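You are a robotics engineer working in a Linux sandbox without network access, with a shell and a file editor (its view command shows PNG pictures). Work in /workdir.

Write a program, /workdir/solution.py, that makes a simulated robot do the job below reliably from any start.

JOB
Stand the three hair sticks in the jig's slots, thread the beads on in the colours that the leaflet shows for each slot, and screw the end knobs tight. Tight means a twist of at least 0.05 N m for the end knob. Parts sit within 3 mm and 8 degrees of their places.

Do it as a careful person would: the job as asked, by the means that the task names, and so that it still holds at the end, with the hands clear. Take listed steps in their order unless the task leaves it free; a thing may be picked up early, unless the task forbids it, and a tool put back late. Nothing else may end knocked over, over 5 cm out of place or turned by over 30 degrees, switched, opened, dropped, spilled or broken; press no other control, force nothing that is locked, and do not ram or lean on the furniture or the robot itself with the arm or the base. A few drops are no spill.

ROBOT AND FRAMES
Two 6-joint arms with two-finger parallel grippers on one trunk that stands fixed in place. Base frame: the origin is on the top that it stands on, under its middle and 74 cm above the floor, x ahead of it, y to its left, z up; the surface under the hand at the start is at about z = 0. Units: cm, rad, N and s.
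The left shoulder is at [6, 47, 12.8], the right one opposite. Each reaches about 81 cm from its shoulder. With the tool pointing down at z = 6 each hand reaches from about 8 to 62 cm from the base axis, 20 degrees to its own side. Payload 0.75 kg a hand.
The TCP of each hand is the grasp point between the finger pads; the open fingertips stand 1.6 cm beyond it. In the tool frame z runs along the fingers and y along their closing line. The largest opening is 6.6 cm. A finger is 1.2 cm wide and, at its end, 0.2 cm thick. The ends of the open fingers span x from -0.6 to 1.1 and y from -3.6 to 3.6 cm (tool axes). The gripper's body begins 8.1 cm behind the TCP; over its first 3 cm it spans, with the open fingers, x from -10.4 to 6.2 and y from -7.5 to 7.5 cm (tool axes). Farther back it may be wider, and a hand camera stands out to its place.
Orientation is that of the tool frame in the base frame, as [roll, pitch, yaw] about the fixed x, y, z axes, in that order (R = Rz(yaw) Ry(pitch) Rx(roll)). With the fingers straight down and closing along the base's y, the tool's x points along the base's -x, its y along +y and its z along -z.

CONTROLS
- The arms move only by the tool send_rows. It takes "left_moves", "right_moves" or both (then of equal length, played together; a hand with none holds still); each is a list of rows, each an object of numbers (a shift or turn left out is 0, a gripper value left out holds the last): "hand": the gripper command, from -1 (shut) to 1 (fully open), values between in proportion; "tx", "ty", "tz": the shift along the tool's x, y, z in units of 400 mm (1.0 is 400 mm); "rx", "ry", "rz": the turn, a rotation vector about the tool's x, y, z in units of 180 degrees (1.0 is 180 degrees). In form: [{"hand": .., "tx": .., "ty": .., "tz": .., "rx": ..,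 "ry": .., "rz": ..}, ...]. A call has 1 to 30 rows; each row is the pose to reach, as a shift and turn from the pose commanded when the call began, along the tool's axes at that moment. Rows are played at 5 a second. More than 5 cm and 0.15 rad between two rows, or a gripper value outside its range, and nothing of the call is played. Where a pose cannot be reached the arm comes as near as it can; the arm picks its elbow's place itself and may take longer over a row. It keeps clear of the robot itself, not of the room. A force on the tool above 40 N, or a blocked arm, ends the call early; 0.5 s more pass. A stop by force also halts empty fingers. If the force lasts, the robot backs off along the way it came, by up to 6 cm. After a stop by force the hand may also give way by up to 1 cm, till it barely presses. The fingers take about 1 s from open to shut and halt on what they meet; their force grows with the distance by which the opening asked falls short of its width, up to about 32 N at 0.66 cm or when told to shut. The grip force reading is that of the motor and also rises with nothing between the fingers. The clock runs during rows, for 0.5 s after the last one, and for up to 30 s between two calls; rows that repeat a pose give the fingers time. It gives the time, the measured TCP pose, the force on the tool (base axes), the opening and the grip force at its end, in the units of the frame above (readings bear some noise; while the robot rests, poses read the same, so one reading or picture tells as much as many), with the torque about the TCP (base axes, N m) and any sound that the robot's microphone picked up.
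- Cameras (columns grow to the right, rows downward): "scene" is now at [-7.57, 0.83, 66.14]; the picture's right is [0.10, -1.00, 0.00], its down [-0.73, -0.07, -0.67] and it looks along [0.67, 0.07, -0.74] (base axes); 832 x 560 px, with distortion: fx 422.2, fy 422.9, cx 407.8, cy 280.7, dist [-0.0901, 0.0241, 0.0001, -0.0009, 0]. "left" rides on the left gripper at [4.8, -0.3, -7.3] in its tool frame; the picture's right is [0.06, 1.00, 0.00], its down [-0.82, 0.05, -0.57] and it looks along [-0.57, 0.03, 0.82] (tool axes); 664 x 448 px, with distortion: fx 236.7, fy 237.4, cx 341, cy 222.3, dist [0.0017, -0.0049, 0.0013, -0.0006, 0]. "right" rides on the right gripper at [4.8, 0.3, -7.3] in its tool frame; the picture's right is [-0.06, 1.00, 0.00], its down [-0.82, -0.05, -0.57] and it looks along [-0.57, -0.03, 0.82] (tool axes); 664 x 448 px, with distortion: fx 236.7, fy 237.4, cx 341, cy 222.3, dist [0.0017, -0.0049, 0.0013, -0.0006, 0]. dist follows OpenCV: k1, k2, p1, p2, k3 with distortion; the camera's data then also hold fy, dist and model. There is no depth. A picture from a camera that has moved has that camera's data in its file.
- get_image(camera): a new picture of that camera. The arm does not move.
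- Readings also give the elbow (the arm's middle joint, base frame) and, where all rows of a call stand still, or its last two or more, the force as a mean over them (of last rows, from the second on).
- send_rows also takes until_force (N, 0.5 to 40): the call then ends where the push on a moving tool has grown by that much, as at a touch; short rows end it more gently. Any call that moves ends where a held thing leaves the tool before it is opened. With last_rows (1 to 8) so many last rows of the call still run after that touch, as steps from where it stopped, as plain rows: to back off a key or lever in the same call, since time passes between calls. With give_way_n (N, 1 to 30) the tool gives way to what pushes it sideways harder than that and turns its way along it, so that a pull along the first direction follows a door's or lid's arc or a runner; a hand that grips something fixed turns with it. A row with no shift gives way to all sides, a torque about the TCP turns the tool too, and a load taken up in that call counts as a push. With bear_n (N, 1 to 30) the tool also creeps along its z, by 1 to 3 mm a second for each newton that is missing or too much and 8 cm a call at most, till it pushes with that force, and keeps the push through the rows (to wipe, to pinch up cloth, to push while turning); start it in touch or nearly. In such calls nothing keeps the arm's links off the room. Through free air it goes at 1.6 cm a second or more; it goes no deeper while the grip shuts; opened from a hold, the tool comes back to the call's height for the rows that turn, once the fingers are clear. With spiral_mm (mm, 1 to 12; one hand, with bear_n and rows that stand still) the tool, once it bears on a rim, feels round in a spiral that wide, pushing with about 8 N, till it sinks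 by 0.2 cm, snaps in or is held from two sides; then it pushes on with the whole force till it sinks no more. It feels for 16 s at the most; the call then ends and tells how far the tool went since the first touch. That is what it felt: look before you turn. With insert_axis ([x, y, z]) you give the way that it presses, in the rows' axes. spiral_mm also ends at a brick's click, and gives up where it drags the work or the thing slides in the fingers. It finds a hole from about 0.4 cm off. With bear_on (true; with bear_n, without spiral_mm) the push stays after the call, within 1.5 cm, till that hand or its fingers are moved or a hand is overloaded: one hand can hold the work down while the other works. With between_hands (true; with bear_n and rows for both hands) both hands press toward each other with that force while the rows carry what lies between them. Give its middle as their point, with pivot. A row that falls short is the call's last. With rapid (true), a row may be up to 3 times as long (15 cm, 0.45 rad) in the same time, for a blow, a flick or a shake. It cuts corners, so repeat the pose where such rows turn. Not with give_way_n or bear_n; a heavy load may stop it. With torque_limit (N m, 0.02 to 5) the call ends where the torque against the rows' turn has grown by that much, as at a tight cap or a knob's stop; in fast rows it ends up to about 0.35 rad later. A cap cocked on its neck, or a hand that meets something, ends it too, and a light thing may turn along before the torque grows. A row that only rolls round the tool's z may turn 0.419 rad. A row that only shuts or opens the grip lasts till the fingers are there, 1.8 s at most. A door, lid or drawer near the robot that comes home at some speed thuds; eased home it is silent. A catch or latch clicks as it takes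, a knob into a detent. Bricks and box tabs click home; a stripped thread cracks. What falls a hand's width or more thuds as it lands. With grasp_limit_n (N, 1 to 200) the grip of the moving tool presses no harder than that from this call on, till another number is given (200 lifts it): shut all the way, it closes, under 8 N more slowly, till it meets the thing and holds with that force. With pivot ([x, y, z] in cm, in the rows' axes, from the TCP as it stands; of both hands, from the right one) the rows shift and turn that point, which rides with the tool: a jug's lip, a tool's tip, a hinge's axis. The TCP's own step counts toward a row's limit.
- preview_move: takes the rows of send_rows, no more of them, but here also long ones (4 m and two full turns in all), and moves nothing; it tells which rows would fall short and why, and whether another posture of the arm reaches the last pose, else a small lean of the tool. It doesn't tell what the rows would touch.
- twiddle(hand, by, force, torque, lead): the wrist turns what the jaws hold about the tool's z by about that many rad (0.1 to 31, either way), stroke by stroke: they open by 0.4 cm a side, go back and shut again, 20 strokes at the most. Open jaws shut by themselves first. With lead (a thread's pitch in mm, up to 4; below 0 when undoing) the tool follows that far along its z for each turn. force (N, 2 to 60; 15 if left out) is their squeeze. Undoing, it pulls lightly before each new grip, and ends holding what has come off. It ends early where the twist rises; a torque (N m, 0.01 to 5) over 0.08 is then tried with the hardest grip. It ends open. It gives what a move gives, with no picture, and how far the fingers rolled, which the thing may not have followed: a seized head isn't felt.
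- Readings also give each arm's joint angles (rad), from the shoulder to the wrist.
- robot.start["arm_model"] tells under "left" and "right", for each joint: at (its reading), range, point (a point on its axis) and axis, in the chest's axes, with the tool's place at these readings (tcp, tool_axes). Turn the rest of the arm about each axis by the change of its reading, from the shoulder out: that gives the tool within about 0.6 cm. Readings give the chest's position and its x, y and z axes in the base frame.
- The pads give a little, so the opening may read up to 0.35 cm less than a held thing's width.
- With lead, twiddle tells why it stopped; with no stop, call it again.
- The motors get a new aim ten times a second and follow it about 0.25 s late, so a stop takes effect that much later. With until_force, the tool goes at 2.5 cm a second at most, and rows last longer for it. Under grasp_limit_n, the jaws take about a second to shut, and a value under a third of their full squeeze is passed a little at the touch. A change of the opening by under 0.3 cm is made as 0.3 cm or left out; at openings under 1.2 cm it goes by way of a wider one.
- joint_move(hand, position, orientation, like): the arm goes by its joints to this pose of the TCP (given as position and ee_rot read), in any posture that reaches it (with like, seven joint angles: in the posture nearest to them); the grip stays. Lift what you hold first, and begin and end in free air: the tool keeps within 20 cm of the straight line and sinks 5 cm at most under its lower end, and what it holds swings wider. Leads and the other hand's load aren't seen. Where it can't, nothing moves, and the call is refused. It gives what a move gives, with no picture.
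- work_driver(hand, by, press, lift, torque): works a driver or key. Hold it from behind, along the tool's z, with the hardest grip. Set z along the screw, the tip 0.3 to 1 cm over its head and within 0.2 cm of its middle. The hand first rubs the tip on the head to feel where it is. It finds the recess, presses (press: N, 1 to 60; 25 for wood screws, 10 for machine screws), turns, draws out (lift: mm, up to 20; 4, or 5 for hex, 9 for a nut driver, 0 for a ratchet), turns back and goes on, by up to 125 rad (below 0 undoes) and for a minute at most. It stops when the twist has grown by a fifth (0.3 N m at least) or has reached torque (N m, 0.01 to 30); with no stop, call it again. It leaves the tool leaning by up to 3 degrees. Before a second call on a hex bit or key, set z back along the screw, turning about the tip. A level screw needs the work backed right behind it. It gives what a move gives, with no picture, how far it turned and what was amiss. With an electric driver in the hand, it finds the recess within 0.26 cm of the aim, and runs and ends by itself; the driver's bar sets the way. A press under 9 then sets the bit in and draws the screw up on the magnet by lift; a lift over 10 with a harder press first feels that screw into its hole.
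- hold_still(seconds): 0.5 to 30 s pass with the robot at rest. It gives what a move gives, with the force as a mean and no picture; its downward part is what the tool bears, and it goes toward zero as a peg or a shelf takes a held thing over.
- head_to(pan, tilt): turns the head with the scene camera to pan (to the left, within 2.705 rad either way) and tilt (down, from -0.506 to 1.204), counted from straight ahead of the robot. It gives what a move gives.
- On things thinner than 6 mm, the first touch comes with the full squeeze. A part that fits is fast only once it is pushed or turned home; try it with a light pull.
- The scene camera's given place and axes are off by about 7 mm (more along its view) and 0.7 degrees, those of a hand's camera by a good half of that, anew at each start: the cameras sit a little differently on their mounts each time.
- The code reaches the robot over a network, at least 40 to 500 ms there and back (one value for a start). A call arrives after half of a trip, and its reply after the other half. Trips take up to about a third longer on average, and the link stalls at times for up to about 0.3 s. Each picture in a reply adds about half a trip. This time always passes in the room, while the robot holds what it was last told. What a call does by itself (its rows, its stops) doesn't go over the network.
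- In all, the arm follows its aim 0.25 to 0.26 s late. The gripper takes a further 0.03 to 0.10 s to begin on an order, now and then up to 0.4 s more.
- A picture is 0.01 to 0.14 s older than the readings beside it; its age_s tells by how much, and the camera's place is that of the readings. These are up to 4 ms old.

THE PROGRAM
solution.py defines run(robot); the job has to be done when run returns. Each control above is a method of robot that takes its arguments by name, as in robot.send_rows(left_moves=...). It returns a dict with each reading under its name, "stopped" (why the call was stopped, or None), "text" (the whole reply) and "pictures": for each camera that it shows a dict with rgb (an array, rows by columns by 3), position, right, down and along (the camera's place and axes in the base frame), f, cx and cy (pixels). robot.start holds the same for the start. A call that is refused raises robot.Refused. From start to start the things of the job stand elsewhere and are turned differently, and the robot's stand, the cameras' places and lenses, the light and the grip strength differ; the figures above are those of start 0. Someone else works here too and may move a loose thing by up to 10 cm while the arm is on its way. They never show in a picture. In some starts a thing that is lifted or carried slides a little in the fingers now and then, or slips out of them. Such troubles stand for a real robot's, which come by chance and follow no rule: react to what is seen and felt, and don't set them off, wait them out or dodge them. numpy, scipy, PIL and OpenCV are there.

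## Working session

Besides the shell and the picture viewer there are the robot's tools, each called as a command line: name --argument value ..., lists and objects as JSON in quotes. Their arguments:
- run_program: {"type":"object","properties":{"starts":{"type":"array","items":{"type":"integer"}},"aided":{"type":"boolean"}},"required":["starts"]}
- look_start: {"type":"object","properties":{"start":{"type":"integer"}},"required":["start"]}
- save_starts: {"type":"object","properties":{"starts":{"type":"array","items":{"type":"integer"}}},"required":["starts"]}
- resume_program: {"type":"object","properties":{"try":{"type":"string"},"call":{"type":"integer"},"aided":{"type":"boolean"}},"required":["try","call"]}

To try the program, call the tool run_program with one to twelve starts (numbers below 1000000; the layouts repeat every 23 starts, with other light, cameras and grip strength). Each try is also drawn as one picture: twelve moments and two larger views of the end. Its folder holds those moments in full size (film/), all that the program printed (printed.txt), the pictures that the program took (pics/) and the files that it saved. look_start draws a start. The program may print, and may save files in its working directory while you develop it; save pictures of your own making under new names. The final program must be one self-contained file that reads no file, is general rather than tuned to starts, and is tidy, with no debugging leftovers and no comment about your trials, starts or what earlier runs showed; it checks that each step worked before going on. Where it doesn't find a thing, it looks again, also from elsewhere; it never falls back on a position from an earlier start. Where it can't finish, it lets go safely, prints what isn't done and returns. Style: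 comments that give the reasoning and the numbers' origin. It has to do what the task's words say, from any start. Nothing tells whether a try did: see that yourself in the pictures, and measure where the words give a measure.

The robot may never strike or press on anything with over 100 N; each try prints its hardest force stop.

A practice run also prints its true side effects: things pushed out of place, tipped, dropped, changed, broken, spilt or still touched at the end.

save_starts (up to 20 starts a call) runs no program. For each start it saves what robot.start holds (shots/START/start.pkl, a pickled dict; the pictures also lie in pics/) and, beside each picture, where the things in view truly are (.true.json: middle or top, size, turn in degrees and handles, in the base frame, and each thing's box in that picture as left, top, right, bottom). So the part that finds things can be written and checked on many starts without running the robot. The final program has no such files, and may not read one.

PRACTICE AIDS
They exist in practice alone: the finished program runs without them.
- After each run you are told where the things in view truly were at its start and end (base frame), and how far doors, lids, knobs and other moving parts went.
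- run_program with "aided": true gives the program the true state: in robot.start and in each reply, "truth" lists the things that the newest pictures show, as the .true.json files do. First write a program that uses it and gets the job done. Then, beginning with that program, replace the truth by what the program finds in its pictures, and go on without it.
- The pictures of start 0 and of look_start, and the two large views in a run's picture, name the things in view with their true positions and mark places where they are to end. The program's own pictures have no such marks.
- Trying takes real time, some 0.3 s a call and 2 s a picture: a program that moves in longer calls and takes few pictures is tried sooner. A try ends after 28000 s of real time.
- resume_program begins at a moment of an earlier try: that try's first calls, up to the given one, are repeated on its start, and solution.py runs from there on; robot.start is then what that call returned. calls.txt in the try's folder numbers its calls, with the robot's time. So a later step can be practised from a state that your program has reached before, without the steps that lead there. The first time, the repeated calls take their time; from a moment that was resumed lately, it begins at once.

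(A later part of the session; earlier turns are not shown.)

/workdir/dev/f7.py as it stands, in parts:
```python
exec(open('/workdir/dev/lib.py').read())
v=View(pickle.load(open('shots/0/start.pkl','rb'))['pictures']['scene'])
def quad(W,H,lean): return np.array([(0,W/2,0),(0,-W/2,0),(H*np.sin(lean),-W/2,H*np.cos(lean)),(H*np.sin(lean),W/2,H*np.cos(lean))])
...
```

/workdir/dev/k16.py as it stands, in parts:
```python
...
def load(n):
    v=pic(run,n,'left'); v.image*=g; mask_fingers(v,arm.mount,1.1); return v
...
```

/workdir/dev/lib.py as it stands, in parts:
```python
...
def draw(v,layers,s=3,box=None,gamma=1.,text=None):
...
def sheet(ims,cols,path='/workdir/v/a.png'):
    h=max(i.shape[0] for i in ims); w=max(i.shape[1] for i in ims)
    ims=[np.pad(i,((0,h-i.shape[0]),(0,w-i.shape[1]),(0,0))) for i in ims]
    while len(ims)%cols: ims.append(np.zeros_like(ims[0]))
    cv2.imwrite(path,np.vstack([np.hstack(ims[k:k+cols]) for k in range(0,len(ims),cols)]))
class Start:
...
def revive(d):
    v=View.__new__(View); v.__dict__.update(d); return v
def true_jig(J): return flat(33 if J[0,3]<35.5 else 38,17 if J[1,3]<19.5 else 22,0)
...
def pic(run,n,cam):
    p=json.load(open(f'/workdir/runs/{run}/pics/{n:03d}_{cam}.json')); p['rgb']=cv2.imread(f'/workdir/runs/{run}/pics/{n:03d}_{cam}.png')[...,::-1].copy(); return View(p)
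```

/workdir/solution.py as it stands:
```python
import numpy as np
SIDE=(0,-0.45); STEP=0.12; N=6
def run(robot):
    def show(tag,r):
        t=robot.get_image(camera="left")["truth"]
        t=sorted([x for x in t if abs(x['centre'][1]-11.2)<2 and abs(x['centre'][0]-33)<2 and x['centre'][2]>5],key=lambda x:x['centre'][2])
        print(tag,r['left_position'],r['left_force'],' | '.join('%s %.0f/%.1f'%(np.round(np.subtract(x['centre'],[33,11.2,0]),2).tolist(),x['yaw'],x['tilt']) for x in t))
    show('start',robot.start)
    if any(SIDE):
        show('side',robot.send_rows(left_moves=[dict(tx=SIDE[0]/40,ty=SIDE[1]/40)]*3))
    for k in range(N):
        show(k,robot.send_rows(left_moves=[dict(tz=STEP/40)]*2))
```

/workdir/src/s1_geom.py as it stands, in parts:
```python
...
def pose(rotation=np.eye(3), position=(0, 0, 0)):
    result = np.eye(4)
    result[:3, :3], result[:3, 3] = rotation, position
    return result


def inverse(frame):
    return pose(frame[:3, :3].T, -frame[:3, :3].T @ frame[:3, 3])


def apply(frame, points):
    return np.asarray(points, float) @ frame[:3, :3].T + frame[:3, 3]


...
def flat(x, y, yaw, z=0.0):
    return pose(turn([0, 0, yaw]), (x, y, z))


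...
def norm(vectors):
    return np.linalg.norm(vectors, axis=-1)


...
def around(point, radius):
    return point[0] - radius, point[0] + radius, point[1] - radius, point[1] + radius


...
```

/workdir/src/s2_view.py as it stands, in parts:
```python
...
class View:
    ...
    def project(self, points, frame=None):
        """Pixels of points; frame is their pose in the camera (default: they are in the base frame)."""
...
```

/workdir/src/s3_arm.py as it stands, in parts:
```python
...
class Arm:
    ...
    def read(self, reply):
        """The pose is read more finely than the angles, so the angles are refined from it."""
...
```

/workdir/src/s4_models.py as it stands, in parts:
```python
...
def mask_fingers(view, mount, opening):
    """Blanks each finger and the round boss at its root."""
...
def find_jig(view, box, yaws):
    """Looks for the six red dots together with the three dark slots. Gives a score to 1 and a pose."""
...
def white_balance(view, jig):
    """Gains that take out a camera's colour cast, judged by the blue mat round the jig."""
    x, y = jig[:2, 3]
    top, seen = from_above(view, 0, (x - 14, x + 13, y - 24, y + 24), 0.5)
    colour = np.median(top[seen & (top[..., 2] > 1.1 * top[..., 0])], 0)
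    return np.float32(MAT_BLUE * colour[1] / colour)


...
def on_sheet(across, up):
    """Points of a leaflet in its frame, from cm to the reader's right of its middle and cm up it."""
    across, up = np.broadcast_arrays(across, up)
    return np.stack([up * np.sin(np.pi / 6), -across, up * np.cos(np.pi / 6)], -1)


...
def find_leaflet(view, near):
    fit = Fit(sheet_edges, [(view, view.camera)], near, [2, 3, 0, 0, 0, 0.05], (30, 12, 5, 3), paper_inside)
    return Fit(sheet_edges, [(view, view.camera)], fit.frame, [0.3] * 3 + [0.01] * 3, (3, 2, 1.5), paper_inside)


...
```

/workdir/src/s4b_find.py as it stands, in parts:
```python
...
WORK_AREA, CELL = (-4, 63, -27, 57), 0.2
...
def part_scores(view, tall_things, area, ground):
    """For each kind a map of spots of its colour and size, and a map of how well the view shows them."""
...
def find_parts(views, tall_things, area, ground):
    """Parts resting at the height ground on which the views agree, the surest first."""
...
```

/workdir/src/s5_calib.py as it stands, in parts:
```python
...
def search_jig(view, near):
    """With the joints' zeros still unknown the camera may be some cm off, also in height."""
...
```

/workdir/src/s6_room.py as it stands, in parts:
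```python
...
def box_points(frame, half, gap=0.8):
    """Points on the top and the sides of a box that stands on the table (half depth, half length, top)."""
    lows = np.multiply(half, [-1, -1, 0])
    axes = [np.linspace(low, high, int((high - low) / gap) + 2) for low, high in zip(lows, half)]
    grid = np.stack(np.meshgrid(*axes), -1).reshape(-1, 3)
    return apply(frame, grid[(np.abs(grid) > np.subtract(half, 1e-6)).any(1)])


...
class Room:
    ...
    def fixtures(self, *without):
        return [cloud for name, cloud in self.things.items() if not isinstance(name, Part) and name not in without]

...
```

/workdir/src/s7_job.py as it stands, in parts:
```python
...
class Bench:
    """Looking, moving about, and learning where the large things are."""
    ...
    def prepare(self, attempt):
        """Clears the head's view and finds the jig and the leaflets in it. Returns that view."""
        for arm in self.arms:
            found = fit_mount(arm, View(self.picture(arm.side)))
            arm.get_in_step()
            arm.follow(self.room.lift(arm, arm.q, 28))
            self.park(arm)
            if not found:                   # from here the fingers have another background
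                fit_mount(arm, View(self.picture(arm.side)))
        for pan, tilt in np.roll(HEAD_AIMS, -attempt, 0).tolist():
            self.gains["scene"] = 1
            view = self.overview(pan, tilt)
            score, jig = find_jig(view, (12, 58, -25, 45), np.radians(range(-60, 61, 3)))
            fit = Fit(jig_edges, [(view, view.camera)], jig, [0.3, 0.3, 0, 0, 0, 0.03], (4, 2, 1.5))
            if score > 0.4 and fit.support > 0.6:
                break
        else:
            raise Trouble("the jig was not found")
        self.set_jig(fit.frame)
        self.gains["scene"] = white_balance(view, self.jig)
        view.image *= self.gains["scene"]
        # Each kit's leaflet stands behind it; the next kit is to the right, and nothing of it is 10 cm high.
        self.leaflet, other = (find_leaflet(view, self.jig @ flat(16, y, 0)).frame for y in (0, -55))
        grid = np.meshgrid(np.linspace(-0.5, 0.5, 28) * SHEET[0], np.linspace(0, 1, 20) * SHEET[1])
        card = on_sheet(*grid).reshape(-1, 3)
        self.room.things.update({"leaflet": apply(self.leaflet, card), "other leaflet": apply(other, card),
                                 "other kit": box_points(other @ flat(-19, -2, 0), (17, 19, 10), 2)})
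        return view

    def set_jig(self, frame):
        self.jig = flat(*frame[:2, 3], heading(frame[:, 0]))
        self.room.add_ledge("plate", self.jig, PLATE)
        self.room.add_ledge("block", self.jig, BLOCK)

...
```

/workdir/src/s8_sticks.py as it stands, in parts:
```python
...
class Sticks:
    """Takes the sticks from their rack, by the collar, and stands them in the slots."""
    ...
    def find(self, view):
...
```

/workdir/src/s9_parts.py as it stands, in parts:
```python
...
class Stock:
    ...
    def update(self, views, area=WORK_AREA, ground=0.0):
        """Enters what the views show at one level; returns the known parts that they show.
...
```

resume_program --try "runs/057_start154" --call 915 --aided true

```text
start 154: the program ran to its end; ended at 1712 s after 15 calls; force stops 0; side effects: hs knob0 is still touched; picture: runs/061_start154/film.png
truly, at the start (base frame, cm): hair stick middle [28.0, 44.2, 8.6], turned -61.0 degrees; green bead middle [26.1, 14.4, 0.6], turned 19.0 degrees; white bead middle [18.8, 9.2, 0.6], turned -143.0 degrees; pink bead middle [46.1, 9.7, 0.6], turned -93.0 degrees; white bead middle [24.0, 26.8, 0.6], turned -69.0 degrees; hair stick middle [32.5, 44.9, 8.6], turned -126.0 degrees; blue bead middle [41.0, 8.0, 0.6], turned 165.0 degrees; yellow bead middle [43.8, -8.8, 0.6], turned 42.0 degrees; blue bead middle [18.2, 34.8, 0.6], turned 179.0 degrees; white bead middle [23.3, 3.3, 0.6], turned 168.0 degrees; hair stick middle [37.4, 45.3, 8.6], turned -16.0 degrees; pink bead middle [45.3, 21.0, 0.6], turned 130.0 degrees; green bead middle [18.3, 16.3, 0.6], turned 165.0 degrees; yellow bead middle [23.0, 18.5, 0.6], turned 35.0 degrees; pink bead middle [35.4, 32.0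, 0.6], turned -91.0 degrees; end knob middle [42.5, 15.7, 0.7], turned -63.0 degrees
truly, at the end (base frame, cm): hair stick middle [33.0, 11.1, 8.9], turned -90.0 degrees; green bead middle [33.2, 22.8, 12.0], turned -180.0 degrees; white bead middle [33.0, 17.3, 15.6], turned -74.0 degrees; pink bead middle [33.0, 11.1, 15.6], turned -6.0 degrees; white bead middle [33.2, 22.8, 13.2], turned 10.0 degrees; hair stick middle [33.0, 17.1, 9.0], turned -90.0 degrees; blue bead middle [33.0, 17.3, 14.4], turned 176.0 degrees; yellow bead middle [33.0, 17.2, 13.2], turned 122.0 degrees; blue bead middle [33.0, 17.2, 12.0], turned -179.0 degrees; white bead middle [33.2, 22.7, 15.6], turned -117.0 degrees; hair stick middle [33.1, 22.8, 9.0], turned -90.0 degrees; pink bead middle [33.0, 11.0, 12.0], turned -172.0 degrees; green bead middle [33.0, 11.0, 13.2], turned -179.0 degrees; yellow bead middle [33.0, 11.1, 14.4], turned 96.0 degrees; pink bead middle [33.2, 22.7, 14.4], turned -40.0 degrees; end knob middle [33.0, 11.0, 17.3], turned -17.0 degrees
start [33.39, 11.85, 19.07] [-0.4, 0.1, 1.5] [0.0, 0.1, 9.0] -90/0.0 | [-0.1, 0.1, 12.0] -169/0.0 | [0.0, 0.1, 13.2] -178/0.0 | [0.0, 0.2, 14.4] 97/0.0 | [0.0, 0.0, 15.6] -3/0.0 | [0.0, 0.2, 17.7] -18/2.0
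side [33.28, 11.66, 18.63] [-3.8, 5.6, -1.7] [0.0, 0.0, 9.0] -90/1.0 | [-0.1, 0.0, 12.0] -172/1.0 | [0.0, 0.0, 13.2] -180/1.0 | [-0.1, 0.1, 14.4] 95/1.0 | [-0.1, 0.1, 15.6] -6/1.0 | [-0.1, 0.1, 17.3] -17/1.0
0 [33.28, 11.64, 18.63] [-0.4, 1.1, 0.7] [0.0, 0.0, 9.0] -90/1.0 | [-0.1, 0.0, 12.0] -172/1.0 | [0.0, 0.0, 13.2] -180/1.0 | [-0.1, 0.1, 14.4] 95/1.0 | [-0.1, 0.1, 15.6] -6/1.0 | [-0.1, 0.0, 17.3] -17/1.0
1 [33.29, 11.61, 18.63] [-1.6, 1.7, 2.5] [0.0, 0.0, 9.0] -90/1.0 | [-0.1, -0.1, 12.0] -172/1.0 | [0.0, 0.0, 13.2] -180/1.0 | [-0.1, 0.0, 14.4] 95/1.0 | [-0.1, 0.1, 15.6] -6/1.0 | [-0.1, 0.0, 17.3] -17/1.0
2 [33.32, 11.54, 18.63] [0.4, -0.4, 4.4] [0.0, 0.0, 9.0] -90/0.0 | [-0.1, -0.1, 12.0] -172/0.0 | [0.0, 0.0, 13.2] -180/0.0 | [0.0, 0.0, 14.4] 95/0.0 | [-0.1, 0.0, 15.6] -6/0.0 | [-0.1, -0.1, 17.3] -17/0.0
3 [33.34, 11.49, 18.6] [3.3, -2.3, 8.3] [0.0, -0.1, 8.9] -90/1.0 | [0.0, -0.2, 12.0] -172/1.0 | [0.0, -0.1, 13.2] -180/1.0 | [0.0, -0.1, 14.4] 95/1.0 | [0.0, -0.1, 15.6] -6/1.0 | [0.0, -0.1, 17.3] -17/1.0
4 [33.33, 11.48, 18.59] [0.2, -0.5, 6.9] [0.0, -0.1, 8.9] -90/1.0 | [0.0, -0.2, 12.0] -172/1.0 | [0.0, -0.1, 13.2] -180/1.0 | [0.0, -0.1, 14.4] 96/1.0 | [0.0, -0.1, 15.6] -6/1.0 | [0.0, -0.2, 17.3] -17/1.0
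5 [33.38, 11.41, 18.51] [1.4, -2.2, 9.1] [0.0, -0.1, 8.9] -90/1.0 | [0.0, -0.2, 12.0] -172/1.0 | [0.0, -0.2, 13.2] -179/1.0 | [0.0, -0.1, 14.4] 96/1.0 | [0.0, -0.1, 15.6] -6/1.0 | [0.0, -0.2, 17.3] -17/1.0
```

```bash
cd /workdir && cp hist/built_d.py solution.py && awk '$1>=150 && $1<=176' runs/050_start136/calls.txt | tr '\n' ';'; echo; cat > dev/cs.py <<'EOF'
# contact sheet: run, first picture, last picture, [cameras]
import sys,os,cv2,glob,numpy as np
run,a,b=sys.argv[1],int(sys.argv[2]),int(sys.argv[3]); cams=sys.argv[4].split(',') if len(sys.argv)>4 else ['left','right','scene']
fs=sorted((int(os.path.basename(f).split('_')[0]),f) for c in cams for f in glob.glob(f'/workdir/runs/{run}/pics/*_{c}.png'))
print([f'{n}{os.path.basename(f).split("_")[1][0]}' for n,f in fs if a<=n<=b])
ims=[]
for n,f in fs:
    if a<=n<=b:
        im=cv2.resize(cv2.imread(f),(300,202),interpolation=cv2.INTER_AREA); cv2.putText(im,os.path.basename(f)[:-4],(2,14),0,.5,(0,255,255),1); ims.append(im)
ims=ims[:25]; cols=5
while len(ims)%cols: ims.append(np.zeros_like(ims[0]))
cv2.imwrite('/workdir/v/a.png',np.vstack([np.hstack(ims[k:k+cols]) for k in range(0,len(ims),cols)]))
EOF
python dev/cs.py 057_start156 560 900; cat src/s4b_find.py
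```

```text
150 189.9 s send_rows;151 191.5 s send_rows;152 192.8 s send_rows;153 194.3 s send_rows;154 195.8 s send_rows;155 197.4 s send_rows;156 199.1 s send_rows;157 200.7 s send_rows;158 202.2 s send_rows;159 203.7 s send_rows;160 205.2 s send_rows;161 206.6 s send_rows;162 208.1 s send_rows;163 209.7 s send_rows;164 211.4 s send_rows;165 213.0 s send_rows;166 214.4 s send_rows;167 215.7 s send_rows;168 217.0 s send_rows;169 218.6 s send_rows;170 220.1 s send_rows;171 221.8 s send_rows;172 223.8 s send_rows;173 226.1 s send_rows;174 226.3 s get_image;175 228.6 s send_rows;176 230.3 s send_rows;
['561l', '564l', '566l', '569s', '571s', '573l', '576s', '578l', '580l', '582l', '584l', '586l', '588l', '590l', '593l', '595l', '597l', '599l', '601l', '604s', '606l', '608l', '611l', '614s', '616s', '618l', '620l', '623l', '626l', '628l', '630l', '633l', '635l', '637l', '640l', '642l', '644l', '647l', '649l', '652l', '654l', '656l', '658l']


# ---------------------------------------------------------------- finding beads and knobs

WORK_AREA, CELL = (-4, 63, -27, 57), 0.2
# Each kind's log(red / green) and log(blue / green) after white balance, and how much they vary.
HUES = {"white": (0.01, -0.06, 0.07, 0.10), "pink": (0.58, 0.2, 0.2, 0.13), "yellow": (0.13, -0.85, 0.08, 0.3),
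        "knob": (0.27, -0.8, 0.08, 0.28), "green": (-0.6, -0.52, 0.2, 0.16), "blue": (-0.4, 0.5, 0.13, 0.09)}


def tones(colours):
    """Two measures of hue, which light and shade change little, and one of brightness."""
    red, green, blue = np.moveaxis(np.log(colours + 8), -1, 0)
    return np.stack([red - green, blue - green, 0.5 * np.log(colours.mean(-1) + 8)], -1)


def likeness(tone, kind):
    hue = HUES[kind]
    return np.exp(-0.25 * (((tone[..., :2] - hue[:2]) / hue[2:]) ** 2).sum(-1))


def open_table(view, tall_things, z, area):
    """The picture redrawn on the level z, and where nothing known hides that level."""
    top, seen = from_above(view, z, area, CELL)
    eye, seen = view.camera[:3, 3], np.uint8(seen)
    for cloud in tall_things:
        cloud = cloud[cloud[:, 2] > z - 0.3]
        if len(cloud):
            shadow = eye[:2] + (cloud[:, :2] - eye[:2]) * (eye[2] - z) / np.maximum(eye[2] - cloud[:, 2:], 2)
            cv2.fillConvexPoly(seen, cv2.convexHull(np.int32((shadow - area[::2])[:, ::-1] / CELL + 0.5)), 0)
    return top, seen


def part_scores(view, tall_things, area, ground):
    """For each kind a map of spots of its colour and size, and a map of how well the view shows them."""
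    top, seen = open_table(view, tall_things, ground + 0.8, area)
    eye, corner = view.camera[:3, 3] - ground * UP, np.array(area[::2])
    cells = np.stack(np.indices(seen.shape, np.float32), -1)
    slant = (cells * CELL + corner - eye[:2]) / (eye[2] - 0.8)
    tone = tones(blurred(top, 0.6))

    def at(offset):
        return sample(tone, (cells + offset / CELL)[..., ::-1])

    # Rings inside, just outside and well outside a bead's outline, which a slanted view draws out.
    inner, outer, far = (np.array([at(radius * way + share * slant * (unit(slant) @ way)[..., None])
                                   for way in ring(1, 0, 12)[:, :2]])
                         for radius, share in ((0.5, 0.2), (1.08, 0.65), (1.7, 0.65)))
    hue_gap, light_gap = norm((inner - outer)[..., :2]), np.maximum(inner - outer, 0)[..., 2]
    # One side in twelve may match its background by chance. White stands out by its brightness too.
    coloured, white = (np.clip(np.partition(gap, 1, axis=0)[1] / 0.2 - 0.25, 0, 1)
                       for gap in (hue_gap, np.hypot(hue_gap, light_gap)))
    overflow = np.median(norm((outer - far)[..., :2]), 0) / (np.median(norm((inner - far)[..., :2]), 0) + 0.05)
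    own = np.median(inner, 0)
    hole = np.clip((own - at(0.3 * slant))[..., 2] / 0.08, 0, 1)
    cues = {"white": white, "yellow": coloured * (0.7 + 0.3 * hole), "knob": coloured * (1 - 0.4 * hole)}
    scores = [cues.get(kind, coloured) * likeness(own, kind) * np.clip(2 - 4 * overflow, 0, 1) for kind in HUES]
    pixels_per_cm = view.focal[0] / eye[2] / (1 + norm(slant) ** 2)
    return np.float32(scores), cv2.erode(seen, np.ones((7, 7))) * np.clip(pixels_per_cm - 2.5, 0, 7)


def find_parts(views, tall_things, area, ground):
    """Parts resting at the height ground on which the views agree, the surest first."""
    total, weight = 0, 0
    for view in views:
        scores, quality = part_scores(view, tall_things, area, ground)
        total = total + np.array([cv2.dilate(score, np.ones((3, 3))) for score in scores]) * quality
        weight = weight + quality
    total, parts = np.array([blurred(score / (weight + 0.5), 1.2) for score in total]), []
    while total.max() > 0.25:
        kind, i, j = np.unravel_index(total.argmax(), total.shape)
        frame = flat(area[0] + i * CELL, area[2] + j * CELL, 0, ground + BEAD / 2)
        parts.append(Part(list(HUES)[kind], frame, total.max(), ground))
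        total[:, max(i - 7, 0):i + 8, max(j - 7, 0):j + 8] = 0
    return parts
```

View /workdir/v/a.png

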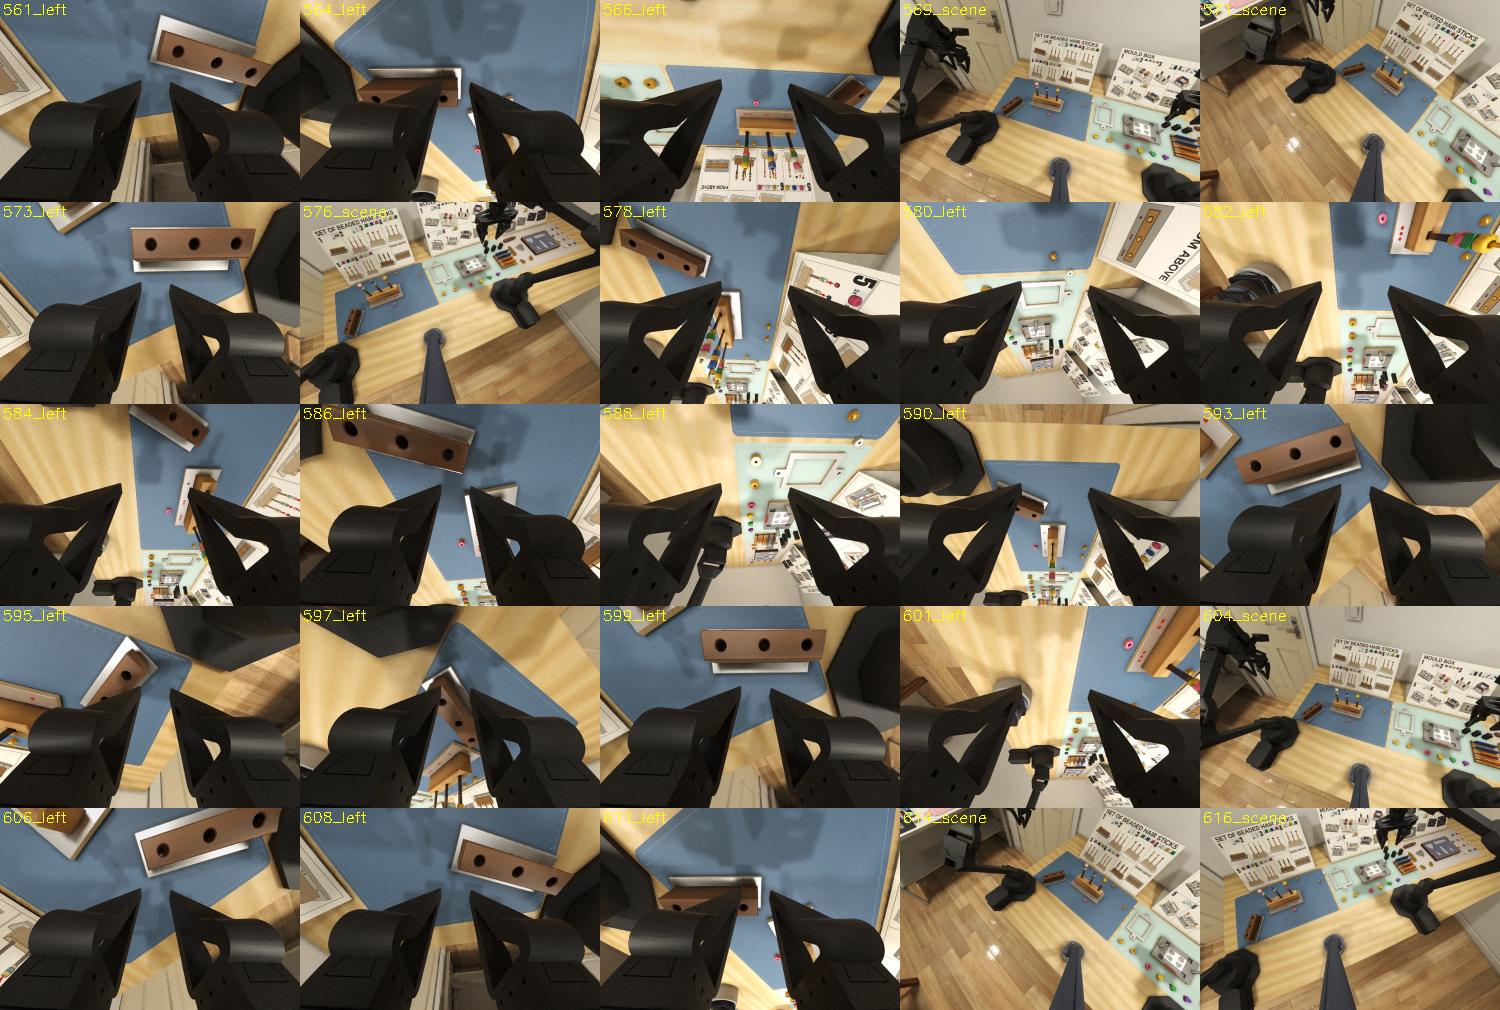

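```bash
cd /workdir && cat > dev/k21.py <<'EOF'
exec(open('/workdir/dev/lib.py').read())
import os
def note(*a): pass
run='057_start156'; P=np.array([43,-9.4,.6]); J=flat(33,17,0)
mount=pose(Rotation.from_matrix(np.transpose([[0.06,1,0],[-.82,.05,-.57],[-.57,.03,.82]])).as_matrix(),(4.8,-.3,-7.3))
fs=sorted((int(os.path.basename(f).split('_')[0]),os.path.basename(f)[:-4].split('_')[1]) for f in glob.glob(f'runs/{run}/pics/*.png'))
gs=white_balance(pic(run,[n for n,c in fs if c=='scene'][1],'scene'),J); print(gs)
L=[pic(run,n,c) for n,c in fs if c=='left'][2:9]; gl=np.median([white_balance(v,J) for v in L],0); print(gl)
ims=[]
for n,c in fs:
    if c=='right' or not(n<30 or n>540): continue
    v=pic(run,n,c); v.image*=gs if c=='scene' else gl
    if c=='left': mask_fingers(v,mount,6.6)
    u=v.project(P)
    if not(20<u[0]<v.image.shape[1]-20 and 20<u[1]<v.image.shape[0]-20) or (inverse(v.camera)@np.r_[P,1])[2]<0: continue
    s,q=part_scores(v,[],around(P,4),0.); w=s[0]*(q>0); i,j=np.unravel_index(w.argmax(),w.shape)
    if q.max()==0: continue
    print(n,c,'white %.2f'%w.max(),(i-20)*.2,(j-20)*.2,'q %.1f'%q[i,j])
    ims.append(draw(v,[],4,(u[0]-30,u[1]-30,u[0]+30,u[1]+30),text=f'{n}{c[0]} {w.max():.2f}'))
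sheet(ims[:24],6)
EOF
python dev/k21.py; grep -n "def white_balance" -A12 src/*.py
```

```text
[0.98 1.   1.05]
[0.96 1.   1.05]
0 scene white 0.20 3.2 0.0 q 0.6
12 scene white 0.37 -3.0 3.8000000000000003 q 0.9
15 left white 0.17 2.0 -1.8 q 1.1
17 left white 0.13 1.2000000000000002 -0.2 q 0.5
22 left white 0.02 -2.6 2.4000000000000004 q 0.3
25 left white 0.20 1.4000000000000001 2.4000000000000004 q 3.3
546 left white 0.35 2.6 2.0 q 4.2
554 left white 0.27 1.0 0.8 q 1.6
569 scene white 0.40 -3.0 3.8000000000000003 q 0.9
571 scene white 0.25 1.6 0.6000000000000001 q 0.5
576 scene white 0.24 -3.2 3.6 q 0.9
580 left white 0.28 -0.8 1.6 q 4.6
588 left white 0.20 2.4000000000000004 0.4 q 1.6
604 scene white 0.34 1.6 0.0 q 0.7
614 scene white 0.21 1.6 0.6000000000000001 q 0.5
616 scene white 0.24 0.8 -0.2 q 0.7
630 left white 0.40 2.4000000000000004 1.6 q 2.0
src/s4_models.py:161:def white_balance(view, jig):
src/s4_models.py-162-    """Gains that take out a camera's colour cast, judged by the blue mat round the jig."""
src/s4_models.py-163-    x, y = jig[:2, 3]
src/s4_models.py-164-    top, seen = from_above(view, 0, (x - 14, x + 13, y - 24, y + 24), 0.5)
src/s4_models.py-165-    colour = np.median(top[seen & (top[..., 2] > 1.1 * top[..., 0])], 0)
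src/s4_models.py-166-    return np.float32(MAT_BLUE * colour[1] / colour)
src/s4_models.py-167-
src/s4_models.py-168-
src/s4_models.py-169-def brassiness(colours):
src/s4_models.py-170-    """0 to 1: brass holds far less blue than even wood in shadow."""
src/s4_models.py-171-    return np.clip((np.log((colours[..., 0] + colours[..., 1] + 12) / (2 * colours[..., 2] + 12)) - 0.75) / 0.4, 0, 1)
src/s4_models.py-172-
src/s4_models.py-173-
```

View /workdir/v/a.png

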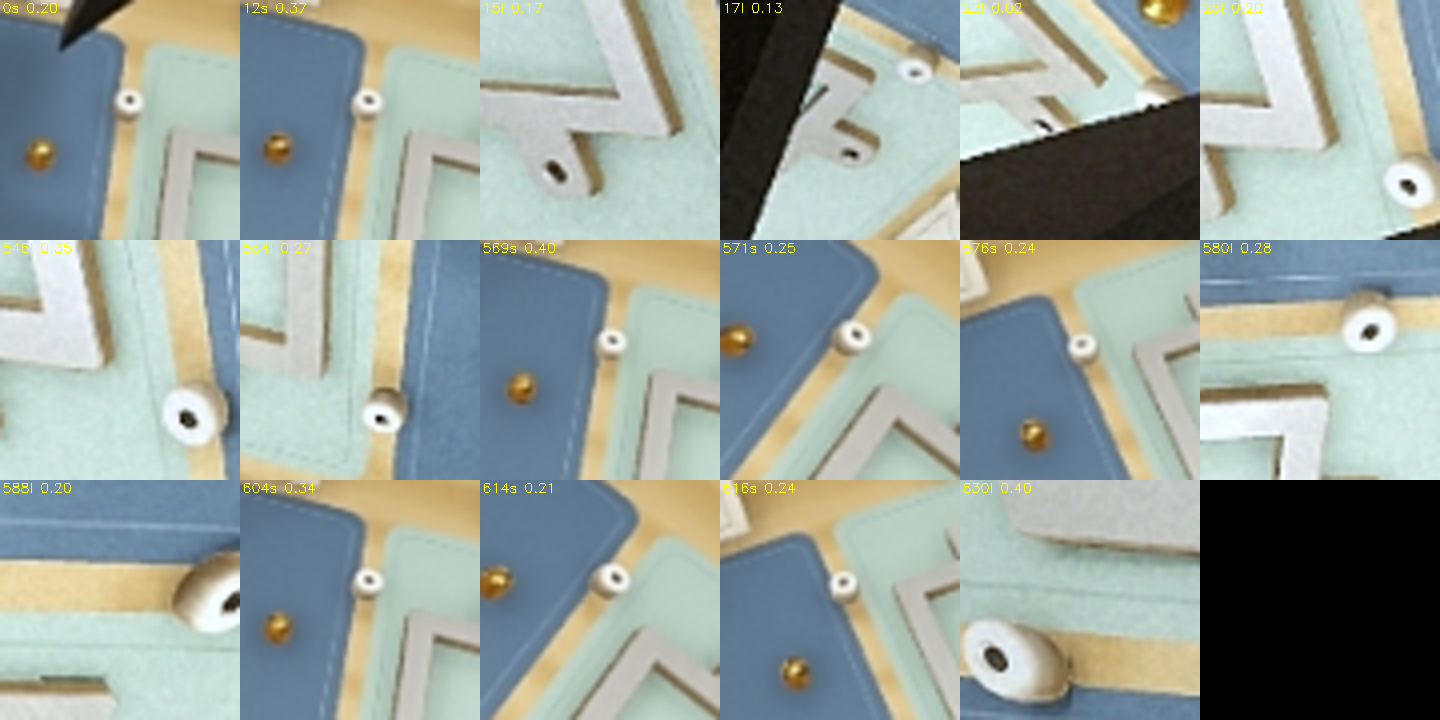

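```bash
cd /workdir && ls shots | tr '\n' ' '; ls shots/0 shots/0/pics; python - <<'EOF'
import json,glob
f=glob.glob('/workdir/shots/0/pics/*scene.true.json')[0]; d=json.load(open(f)); print(type(d), (d if isinstance(d,list) else list(d.items()))[:2] )
EOF
cat src/s5_calib.py | sed -n 1,85p; nproc; free -g | head -2
```

```text
0 1 10 11 119 136 2 3 4 5 6 7 8 9 shots/0:
pics
start.pkl

shots/0/pics:
000_left.json
000_left.png
000_left.true.json
000_right.json
000_right.png
000_right.true.json
000_scene.json
000_scene.png
000_scene.true.json
<class 'dict'> [('time_s', 0.0), ('things', [{'name': 'hair stick', 'centre': [29.3, 40.2, 8.6], 'size': [1.3, 1.3, 15.5], 'yaw': -66.0, 'tilt': 3, 'foot_top_z': [0.8, 16.3], 'box': [177, 300, 206, 343]}, {'name': 'green bead', 'centre': [36.2, 2.2, 0.6], 'size': [1.4, 1.4, 1.2], 'yaw': 155.0, 'tilt': 0, 'foot_top_z': [0.0, 1.2], 'box': [417, 339, 427, 351]}, {'name': 'white bead', 'centre': [45.8, 31.3, 0.6], 'size': [1.6, 1.6, 1.2], 'yaw': -161.0, 'tilt': 0, 'foot_top_z': [0.0, 1.2], 'box': [281, 287, 289, 296]}, {'name': 'pink bead', 'centre': [44.6, -0.5, 0.6], 'size': [1.6, 1.6, 1.2], 'yaw': -46.0, 'tilt': 0, 'foot_top_z': [0.0, 1.2], 'box': [435, 307, 444, 316]}, {'name': 'white bead', 'centre': [45.9, 35.8, 0.6], 'size': [1.6, 1.6, 1.2], 'yaw': 124.0, 'tilt': 0, 'foot_top_z': [0.0, 1.2], 'box': [259, 284, 268, 293]}, {'name': 'hair stick', 'centre': [33.8, 40.5, 8.6], 'size': [1.3, 1.3, 15.5], 'yaw': -131.0, 'tilt': 3, 'foot_top_z': [0.8, 16.3], 'box': [186, 278, 215, 322]}, {'name': 'blue bead', 'centre': [25.3, 8.1, 0.6], 'size': [1.8, 1.5, 1.2], 'yaw': -64.0, 'tilt': 0, 'foot_top_z': [0.0, 1.2], 'box': [376, 389, 386, 401]}, {'name': 'yellow bead', 'centre': [39.9, -8.3, 0.6], 'size': [1.6, 1.6, 1.2], 'yaw': -71.0, 'tilt':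 0, 'foot_top_z': [0.0, 1.2], 'box': [474, 330, 482, 339]}, {'name': 'blue bead', 'centre': [32.2, 32.1, 0.6], 'size': [1.8, 1.5, 1.2], 'yaw': 19.0, 'tilt': 0, 'foot_top_z': [0.0, 1.2], 'box': [254, 341, 263, 351]}, {'name': 'white bead', 'centre': [48.4, -10.3, 0.6], 'size': [1.6, 1.6, 1.2], 'yaw': -110.0, 'tilt': 0, 'foot_top_z': [0.0, 1.2], 'box': [484, 297, 492, 306]}, {'name': 'hair stick', 'centre': [38.8, 40.6, 8.6], 'size': [1.3, 1.3, 15.5], 'yaw': -21.0, 'tilt': 3, 'foot_top_z': [0.8, 16.3], 'box': [200, 255, 226, 303]}, {'name': 'pink bead', 'centre': [44.8, 40.0, 0.6], 'size': [1.6, 1.6, 1.2], 'yaw': 142.0, 'tilt': 0, 'foot_top_z': [0.0, 1.2], 'box': [239, 287, 247, 295]}, {'name': 'green bead', 'centre': [40.5, 14.0, 0.6], 'size': [1.4, 1.4, 1.2], 'yaw': -53.0, 'tilt': 0, 'foot_top_z': [0.0, 1.2], 'box': [358, 315, 368, 326]}, {'name': 'yellow bead', 'centre': [41.8, 9.2, 0.6], 'size': [1.6, 1.6, 1.2], 'yaw': 57.0, 'tilt': 0, 'foot_top_z': [0.0, 1.2], 'box': [384, 313, 392, 322]}, {'name': 'pink bead', 'centre': [28.4, -2.7, 0.6], 'size': [1.6, 1.6, 1.2], 'yaw': -164.0, 'tilt': 0, 'foot_top_z': [0.0, 1.2], 'box': [441, 380, 451, 391]}, {'name': 'end knob', 'centre': [31.8, -1.7, 0.7], 'size': [1.4, 1.4, 1.5], 'yaw': -160.0, 'tilt': 0, 'foot_top_z': [0.0, 1.5], 'box': [437, 364, 446, 373]}])]


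# ---------------------------------------------------------------- calibration

def fit_mount(arm, view):
    """Finds the camera's true place on the hand from the fingers' edges (stated error: 4 mm, 0.4 deg)."""
    given = inverse(arm.chain(arm.q)[2]) @ view.camera

    def beside_dark(colours):
        return ndimage.minimum_filter1d(colours.max(2), 7, axis=1) < 90

    fit = Fit(finger_edges(arm.width), [(view, given)], np.eye(4), [0.45] * 3 + [0.003] * 3,
              (35, 8, 3, 1.5), beside_dark)
    arm.mount = inverse(fit.frame) @ given
    return fit.support > 0.85


def lock_on_jig(view, jig, spread, tries=3):
    """Fits the jig from a rough pose; spread is (cm across the view, cm along it, rad)."""
    for _ in range(tries):
        pivot = pose(swing(UP, view.camera[:3, 3] - jig[:3, 3]), jig[:3, 3] + 3 * UP)
        reach = np.clip(3 * spread[0] * view.focal[0] / norm(view.camera[:3, 3] - jig[:3, 3]), 6, 20)
        fit = Fit(jig_edges, [(view, view.camera)], jig, np.repeat(spread, (2, 1, 3)), (reach, 5, 3, 1.5), pivot=pivot)
        if fit.support > 0.8 and fit.count > 90:
            return fit
    return None


def search_jig(view, near):
    """With the joints' zeros still unknown the camera may be some cm off, also in height."""
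    given, found, yaws = view.camera, [], heading(near[:, 0]) + np.radians(range(-12, 13, 3))
    for lift in (0, -1.2, 1.2, -2.4, 2.4, -3.6, 3.6):
        view.camera = moved(given, lift * UP)
        score, jig = find_jig(view, around(near[:2, 3], 15), yaws)
        found.append((score, moved(jig, -lift * UP)))
    view.camera = given
    for _, jig in sorted(found, key=lambda item: -item[0])[:3]:
        fit = lock_on_jig(view, jig, (0.3, 1.0, 0.05))
        if fit:
            return fit
    return None


class Calibration:
    """Works out an arm's joint zeros from its camera's views of the jig."""

    # Spreads of the joint zeros (stated: 2 to 6 deg at the hand), of the arm's place (the head
    # camera's error) and of what the fingers' edges leave open about the camera's place.
    SPREAD = np.r_[[0.035] * 6, 1.5, 1.5, 0.05, [0.05] * 3, [0.006] * 3]

    def __init__(self, arm, jig):
        self.arm, self.jig, self.mount = arm, jig, arm.mount
        self.values, self.sightings = np.zeros(15), []

    def add(self, view):
        fit = lock_on_jig(view, self.jig, (0.5, 0.7, 0.02) if len(self.sightings) > 2 else (1, 1, 0.04))
        fit = fit or search_jig(view, self.jig)
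        if fit:
            fit = Fit(jig_edges, [(view, view.camera)], fit.frame, [2] * 3 + [0.05] * 3, (1.5, 1.5))
            # No posture fits the model better than about half a millimetre and 0.15 deg.
            covariance = np.linalg.inv(fit.information) / 4 + np.diag([0.06] * 3 + [0.003] * 3) ** 2
            root = np.linalg.cholesky(np.linalg.inv(covariance)).T
            self.sightings.append((view.q, inverse(view.camera) @ fit.frame, root))
            self.solve()
        return bool(fit)

    def use(self, values):
        tips = pose(position=(0, 0, FINGERTIP))
        self.arm.zero, self.arm.shift = values[:6], values[6:9]
        self.arm.mount = tips @ nudge(values[9:]) @ inverse(tips) @ self.mount

    def errors(self, values):
        self.use(values)
        arm, errors = self.arm, [values / self.SPREAD]
        for q, seen, root in self.sightings:
            errors.append(root @ six_of(inverse(arm.tool(q) @ arm.mount @ seen) @ self.jig))
        return np.concatenate(errors)

    def solve(self):
        self.values = least_squares(self.errors, self.values, x_scale=self.SPREAD, loss="soft_l1",
                                    f_scale=2, max_nfev=12).x
        misfit = norm(self.errors(self.values)[15:].reshape(-1, 6))
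        if len(misfit) > 4 and misfit.max() > 8:        # a view that locked on the wrong edges
            del self.sightings[misfit.argmax()]
            self.solve()
2
               total        used        free      shared  buff/cache   available
Mem:               3           0           3           0           0           3
```

save_starts --starts '[12,13,14,15,16,17,18,19,20,21,22]'

```text
shots/12: start.pkl, pics/000_scene.true.json, pics/000_right.true.json, pics/000_left.true.json
shots/13: start.pkl, pics/000_scene.true.json, pics/000_right.true.json, pics/000_left.true.json
shots/14: start.pkl, pics/000_scene.true.json, pics/000_right.true.json, pics/000_left.true.json
shots/15: start.pkl, pics/000_scene.true.json, pics/000_right.true.json, pics/000_left.true.json
shots/16: start.pkl, pics/000_scene.true.json, pics/000_right.true.json, pics/000_left.true.json
shots/17: start.pkl, pics/000_scene.true.json, pics/000_right.true.json, pics/000_left.true.json
shots/18: start.pkl, pics/000_scene.true.json, pics/000_right.true.json, pics/000_left.true.json
shots/19: start.pkl, pics/000_scene.true.json, pics/000_right.true.json, pics/000_left.true.json
shots/20: start.pkl, pics/000_scene.true.json, pics/000_right.true.json, pics/000_left.true.json
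shots/21: start.pkl, pics/000_scene.true.json, pics/000_right.true.json, pics/000_left.true.json
shots/22: start.pkl, pics/000_scene.true.json, pics/000_right.true.json, pics/000_left.true.json
```

```bash
cd /workdir && cat > dev/w1.py <<'EOF'
# data set: the survey views of whole runs, placed by the jig, with the fixtures and the truth
exec(open('/workdir/dev/lib.py').read())
import os
def note(*a): pass
mount=pose(Rotation.from_matrix(np.transpose([[0.06,1,0],[-.82,.05,-.57],[-.57,.03,.82]])).as_matrix(),(4.8,-.3,-7.3))
start=pickle.load(open('shots/0/start.pkl','rb'))
def truth(k):
    T={}
    for f in glob.glob(f'shots/{k}/pics/*.true.json'):
        for t in json.load(open(f))['things']: T[tuple(t['centre'])]=t['name']
    return T
os.makedirs('/tmp/ds',exist_ok=True)
for d in sorted(glob.glob('runs/04[69]_*')+glob.glob('runs/05[07]_*')):
    run=d[5:]; out=f'/tmp/ds/{run}.pkl'
    if os.path.exists(out): continue
    fs=sorted((int(os.path.basename(f).split('_')[0]),os.path.basename(f)[:-4].split('_')[1]) for f in glob.glob(f'runs/{run}/pics/*.png'))
    ns=[n for n,c in fs if c=='scene'][1]
    b=Bench(Start(start)); v=pic(run,ns,'scene')
    score,jig=find_jig(v,(12,58,-25,45),np.radians(range(-60,61,3)))
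    fit=Fit(jig_edges,[(v,v.camera)],jig,[0.3,0.3,0,0,0,0.03],(4,2,1.5)); b.set_jig(fit.frame)
    v.image*=white_balance(v,b.jig)
    lf,other=(find_leaflet(v,b.jig@flat(16,y,0)).frame for y in (0,-55))
    card=on_sheet(*np.meshgrid(np.linspace(-0.5,0.5,28)*SHEET[0],np.linspace(0,1,20)*SHEET[1])).reshape(-1,3)
    b.room.things.update({"leaflet":apply(lf,card),"other leaflet":apply(other,card),"other kit":box_points(other@flat(-19,-2,0),(17,19,10),2)})
    Sticks(b).find(v); V=[]
    for n in [n for n,c in fs if c=='left' and n>ns][:7]:
        w=pic(run,n,'left'); mask_fingers(w,mount,6.6)
        fit=search_jig(w,b.jig)
        if fit: w.camera=b.jig@inverse(fit.frame)@w.camera; V.append(w)
    g=np.median([white_balance(w,b.jig) for w in V],0)
    for w in V: w.image*=g
    off=b.jig@inverse(true_jig(b.jig))
    T=[(name,apply(off,np.array(c))) for c,name in truth(int(run.split('start')[1])%23).items() if 'stick' not in name]
    for w in [v]+V: w.image=w.image.astype(np.float16)
    pickle.dump(([w.__dict__ for w in [v]+V],b.room.fixtures(),b.room.ledges,T),open(out,'wb')); print(run,len(V),len(T),flush=True)
EOF
ls shots | wc -l; timeout 560 python dev/w1.py 2>&1 | tail -60 | tr '\n' ';'
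```

```text
25
046_start119 7 13;046_start120 7 13;046_start121 7 13;046_start122 7 13;046_start123 7 13;046_start124 7 13;046_start125 7 13;046_start126 7 13;049_start127 7 13;049_start128 7 13;049_start129 7 13;049_start130 7 13;049_start131 7 13;049_start132 7 13;049_start133 7 13;049_start142 7 13;050_start134 7 13;050_start135 7 13;050_start136 7 13;050_start137 7 13;050_start138 7 13;050_start139 7 13;050_start140 7 13;050_start141 7 13;050_start147 7 13;050_start148 7 13;057_start149 7 13;057_start150 7 13;057_start151 7 13;057_start152 7 13;057_start153 7 13;057_start154 7 13;057_start155 7 13;057_start156 7 13;057_start157 7 13;057_start158 7 13;057_start159 7 13;057_start160 6 13;
```

```bash
cd /workdir && cat > dev/w2.py <<'EOF'
exec(open('/workdir/dev/lib.py').read())
import re,inspect
src=open('src/s4b_find.py').read().replace('total.max() > 0.25','total.max() > 0.08')
for a in sys.argv[2:]:
    old,new=a.split('=>'); assert old in src,old; src=src.replace(old,new)
exec(src)
R={m:dict(true=[],false=[]) for m in('all','scene','one')}
for f in sorted(glob.glob('/tmp/ds/*.pkl')):
    D,fix,ledges,T=pickle.load(open(f,'rb')); V=[revive(dict(d,image=np.float32(d['image']))) for d in D]
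    cache={}; ps=part_scores
    def cached(v,*a):
        if id(v) not in cache: cache[id(v)]=ps(v,*a)
        return cache[id(v)]
    part_scores=cached
    for m,vs in (('all',V),('scene',V[:1]),('one',V[1:2]),('one',V[5:6])):
        P=find_parts(vs,fix,WORK_AREA,0.)
        for name,c in T:
            kind=name.split()[0] if 'bead' in name else 'knob'
            i,j=((c[:2]-WORK_AREA[::2])/CELL).astype(int)
            if sum(cache[id(v)][1][i,j] for v in vs)>0.3:
                R[m]['true'].append((max([p.score for p in P if norm((p.place-c)[:2])<1.5 and p.kind in(kind,LOOKALIKE.get(kind))],default=0),kind,f[-7:-4],c[:2].round()))
        R[m]['false']+=[(p.score,p.kind,f[-7:-4],p.place[:2].round()) for p in P if min(norm((p.place-c)[:2]) for n,c in T)>1.5]
    part_scores=ps
for m,r in R.items():
    print('==',m)
    for kind in sys.argv[1].split(','):
        t=sorted([x for x in r['true'] if x[1]==kind],key=lambda x:x[0]); fl=sorted([x for x in r['false'] if x[1]==kind],key=lambda x:-x[0])
        print(kind,len(t),'true below .12/.25/.4:',[sum(x[0]<k for x in t) for k in(.12,.25,.4)],' false above:',[sum(x[0]>k for x in fl) for k in(.12,.25,.4)])
        print('   low',' '.join('%.2f@%s%s'%(x[0],x[2],x[3].astype(int).tolist()) for x in t[:7]).replace(', ',','))
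        if kind=='white': print('   false',' '.join('%.2f@%s%s'%(x[0],x[2],x[3].astype(int).tolist()) for x in fl[:7]).replace(', ',','))
EOF
time python dev/w2.py white,green,blue,pink,yellow,knob
```

```text
== all
white 114 true below .12/.25/.4: [np.int64(0), np.int64(3), np.int64(10)]  false above: [np.int64(110), np.int64(6), np.int64(1)]
   low 0.13@156[44,-9] 0.18@158[54,-10] 0.19@133[42,-9] 0.26@126[52,-8] 0.28@120[51,43] 0.30@151[54,-9] 0.31@138[48,-10]
   false 0.43@152[-2,2] 0.39@160[38,42] 0.36@140[-3,3] 0.33@136[-3,3] 0.25@155[49,43] 0.25@160[-3,3] 0.24@140[5,4]
green 76 true below .12/.25/.4: [np.int64(0), np.int64(0), np.int64(0)]  false above: [0, 0, 0]
   low 0.65@154[26,15] 0.65@128[31,-1] 0.66@141[53,-8] 0.67@126[23,24] 0.69@158[15,3] 0.71@151[17,23] 0.71@141[34,1]
blue 76 true below .12/.25/.4: [np.int64(0), np.int64(0), np.int64(3)]  false above: [0, 0, 0]
   low 0.28@147[16,12] 0.34@141[20,19] 0.40@138[25,8] 0.41@159[23,9] 0.42@120[18,23] 0.47@128[23,38] 0.50@157[45,4]
pink 114 true below .12/.25/.4: [np.int64(0), np.int64(0), np.int64(0)]  false above: [0, 0, 0]
   low 0.53@122[11,10] 0.55@134[14,16] 0.55@147[20,21] 0.58@122[46,47] 0.60@125[15,21] 0.60@148[14,22] 0.64@125[11,24]
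yellow 76 true below .12/.25/.4: [np.int64(0), np.int64(0), np.int64(0)]  false above: [np.int64(22), np.int64(16), np.int64(2)]
   low 0.43@120[26,37] 0.46@153[43,49] 0.49@153[49,-8] 0.53@130[46,48] 0.57@152[44,-5] 0.57@129[43,-6] 0.60@130[51,-10]
knob 38 true below .12/.25/.4: [np.int64(0), np.int64(0), np.int64(0)]  false above: [np.int64(135), np.int64(108), np.int64(87)]
   low 0.60@122[45,14] 0.71@148[38,4] 0.71@155[34,10] 0.72@135[34,3] 0.72@126[44,3] 0.74@153[38,5] 0.74@138[31,-2]
== scene
white 108 true below .12/.25/.4: [np.int64(2), np.int64(3), np.int64(8)]  false above: [np.int64(102), np.int64(6), np.int64(1)]
   low 0.09@133[42,-9] 0.10@156[44,-9] 0.24@153[52,-4] 0.28@135[50,47] 0.32@151[54,-9] 0.34@132[24,50] 0.35@138[48,-10]
   false 0.43@152[-2,2] 0.36@140[-3,3] 0.33@136[-3,3] 0.30@158[39,4] 0.27@134[44,0] 0.25@160[-3,3] 0.24@140[5,4]
green 76 true below .12/.25/.4: [np.int64(0), np.int64(1), np.int64(4)]  false above: [0, 0, 0]
   low 0.21@140[51,0] 0.35@119[42,13] 0.35@147[50,27] 0.39@156[45,24] 0.41@139[43,14] 0.44@133[43,24] 0.50@147[46,10]
blue 76 true below .12/.25/.4: [np.int64(0), np.int64(6), np.int64(17)]  false above: [0, 0, 0]
   low 0.17@119[40,10] 0.18@132[43,13] 0.22@125[37,31] 0.23@134[46,4] 0.23@120[44,5] 0.23@147[16,12] 0.26@140[51,4]
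pink 113 true below .12/.25/.4: [np.int64(0), np.int64(0), np.int64(0)]  false above: [0, 0, 0]
   low 0.47@140[48,15] 0.48@147[45,28] 0.50@151[47,33] 0.51@158[40,34] 0.51@126[50,26] 0.53@149[51,27] 0.54@156[36,36]
yellow 73 true below .12/.25/.4: [np.int64(0), np.int64(0), np.int64(0)]  false above: [np.int64(25), np.int64(18), np.int64(2)]
   low 0.42@153[49,-8] 0.44@156[26,50] 0.45@133[25,50] 0.46@132[41,31] 0.48@119[25,47] 0.50@158[32,-4] 0.51@147[38,-4]
knob 38 true below .12/.25/.4: [np.int64(1), np.int64(1), np.int64(10)]  false above: [np.int64(130), np.int64(100), np.int64(66)]
   low 0.00@140[49,9] 0.30@158[33,2] 0.30@147[46,22] 0.30@139[46,9] 0.32@156[47,14] 0.32@134[33,-3] 0.34@119[43,3]
== one
white 76 true below .12/.25/.4: [np.int64(3), np.int64(9), np.int64(9)]  false above: [np.int64(45), np.int64(2), np.int64(0)]
   low 0.00@119[42,19] 0.00@126[52,-8] 0.00@141[50,32] 0.12@156[44,-9] 0.13@156[44,-9] 0.16@124[54,-13] 0.18@133[42,-9]
   false 0.34@153[46,35] 0.26@125[44,34] 0.21@134[38,-9] 0.20@129[43,3] 0.20@130[38,34] 0.19@125[43,34] 0.19@132[45,35]
green 55 true below .12/.25/.4: [np.int64(2), np.int64(2), np.int64(4)]  false above: [0, 0, 0]
   low 0.00@131[25,14] 0.00@154[26,15] 0.29@141[34,1] 0.32@139[43,14] 0.47@128[31,-1] 0.62@156[45,24] 0.72@149[43,35]
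blue 68 true below .12/.25/.4: [np.int64(2), np.int64(3), np.int64(7)]  false above: [0, 0, 0]
   low 0.00@120[44,5] 0.00@152[43,16] 0.16@138[25,8] 0.26@139[23,17] 0.28@120[44,5] 0.28@129[42,16] 0.35@157[45,4]
pink 105 true below .12/.25/.4: [np.int64(2), np.int64(3), np.int64(4)]  false above: [0, 0, 0]
   low 0.00@126[50,26] 0.00@141[48,23] 0.23@153[42,4] 0.40@138[44,40] 0.48@147[34,3] 0.63@138[28,-3] 0.64@160[28,3]
yellow 56 true below .12/.25/.4: [np.int64(0), np.int64(0), np.int64(0)]  false above: [np.int64(2), np.int64(0), np.int64(0)]
   low 0.43@135[33,-3] 0.50@148[28,-3] 0.52@126[43,48] 0.52@130[46,48] 0.52@147[38,-4] 0.53@153[43,49] 0.54@147[38,-4]
knob 70 true below .12/.25/.4: [np.int64(0), np.int64(0), np.int64(0)]  false above: [np.int64(147), np.int64(145), np.int64(144)]
   low 0.42@122[45,14] 0.45@122[45,14] 0.52@155[34,10] 0.52@153[38,5] 0.56@148[38,4] 0.57@135[34,3] 0.61@138[31,-2]
real	2m10.743s
user	2m8.018s
sys	0m2.851s
```

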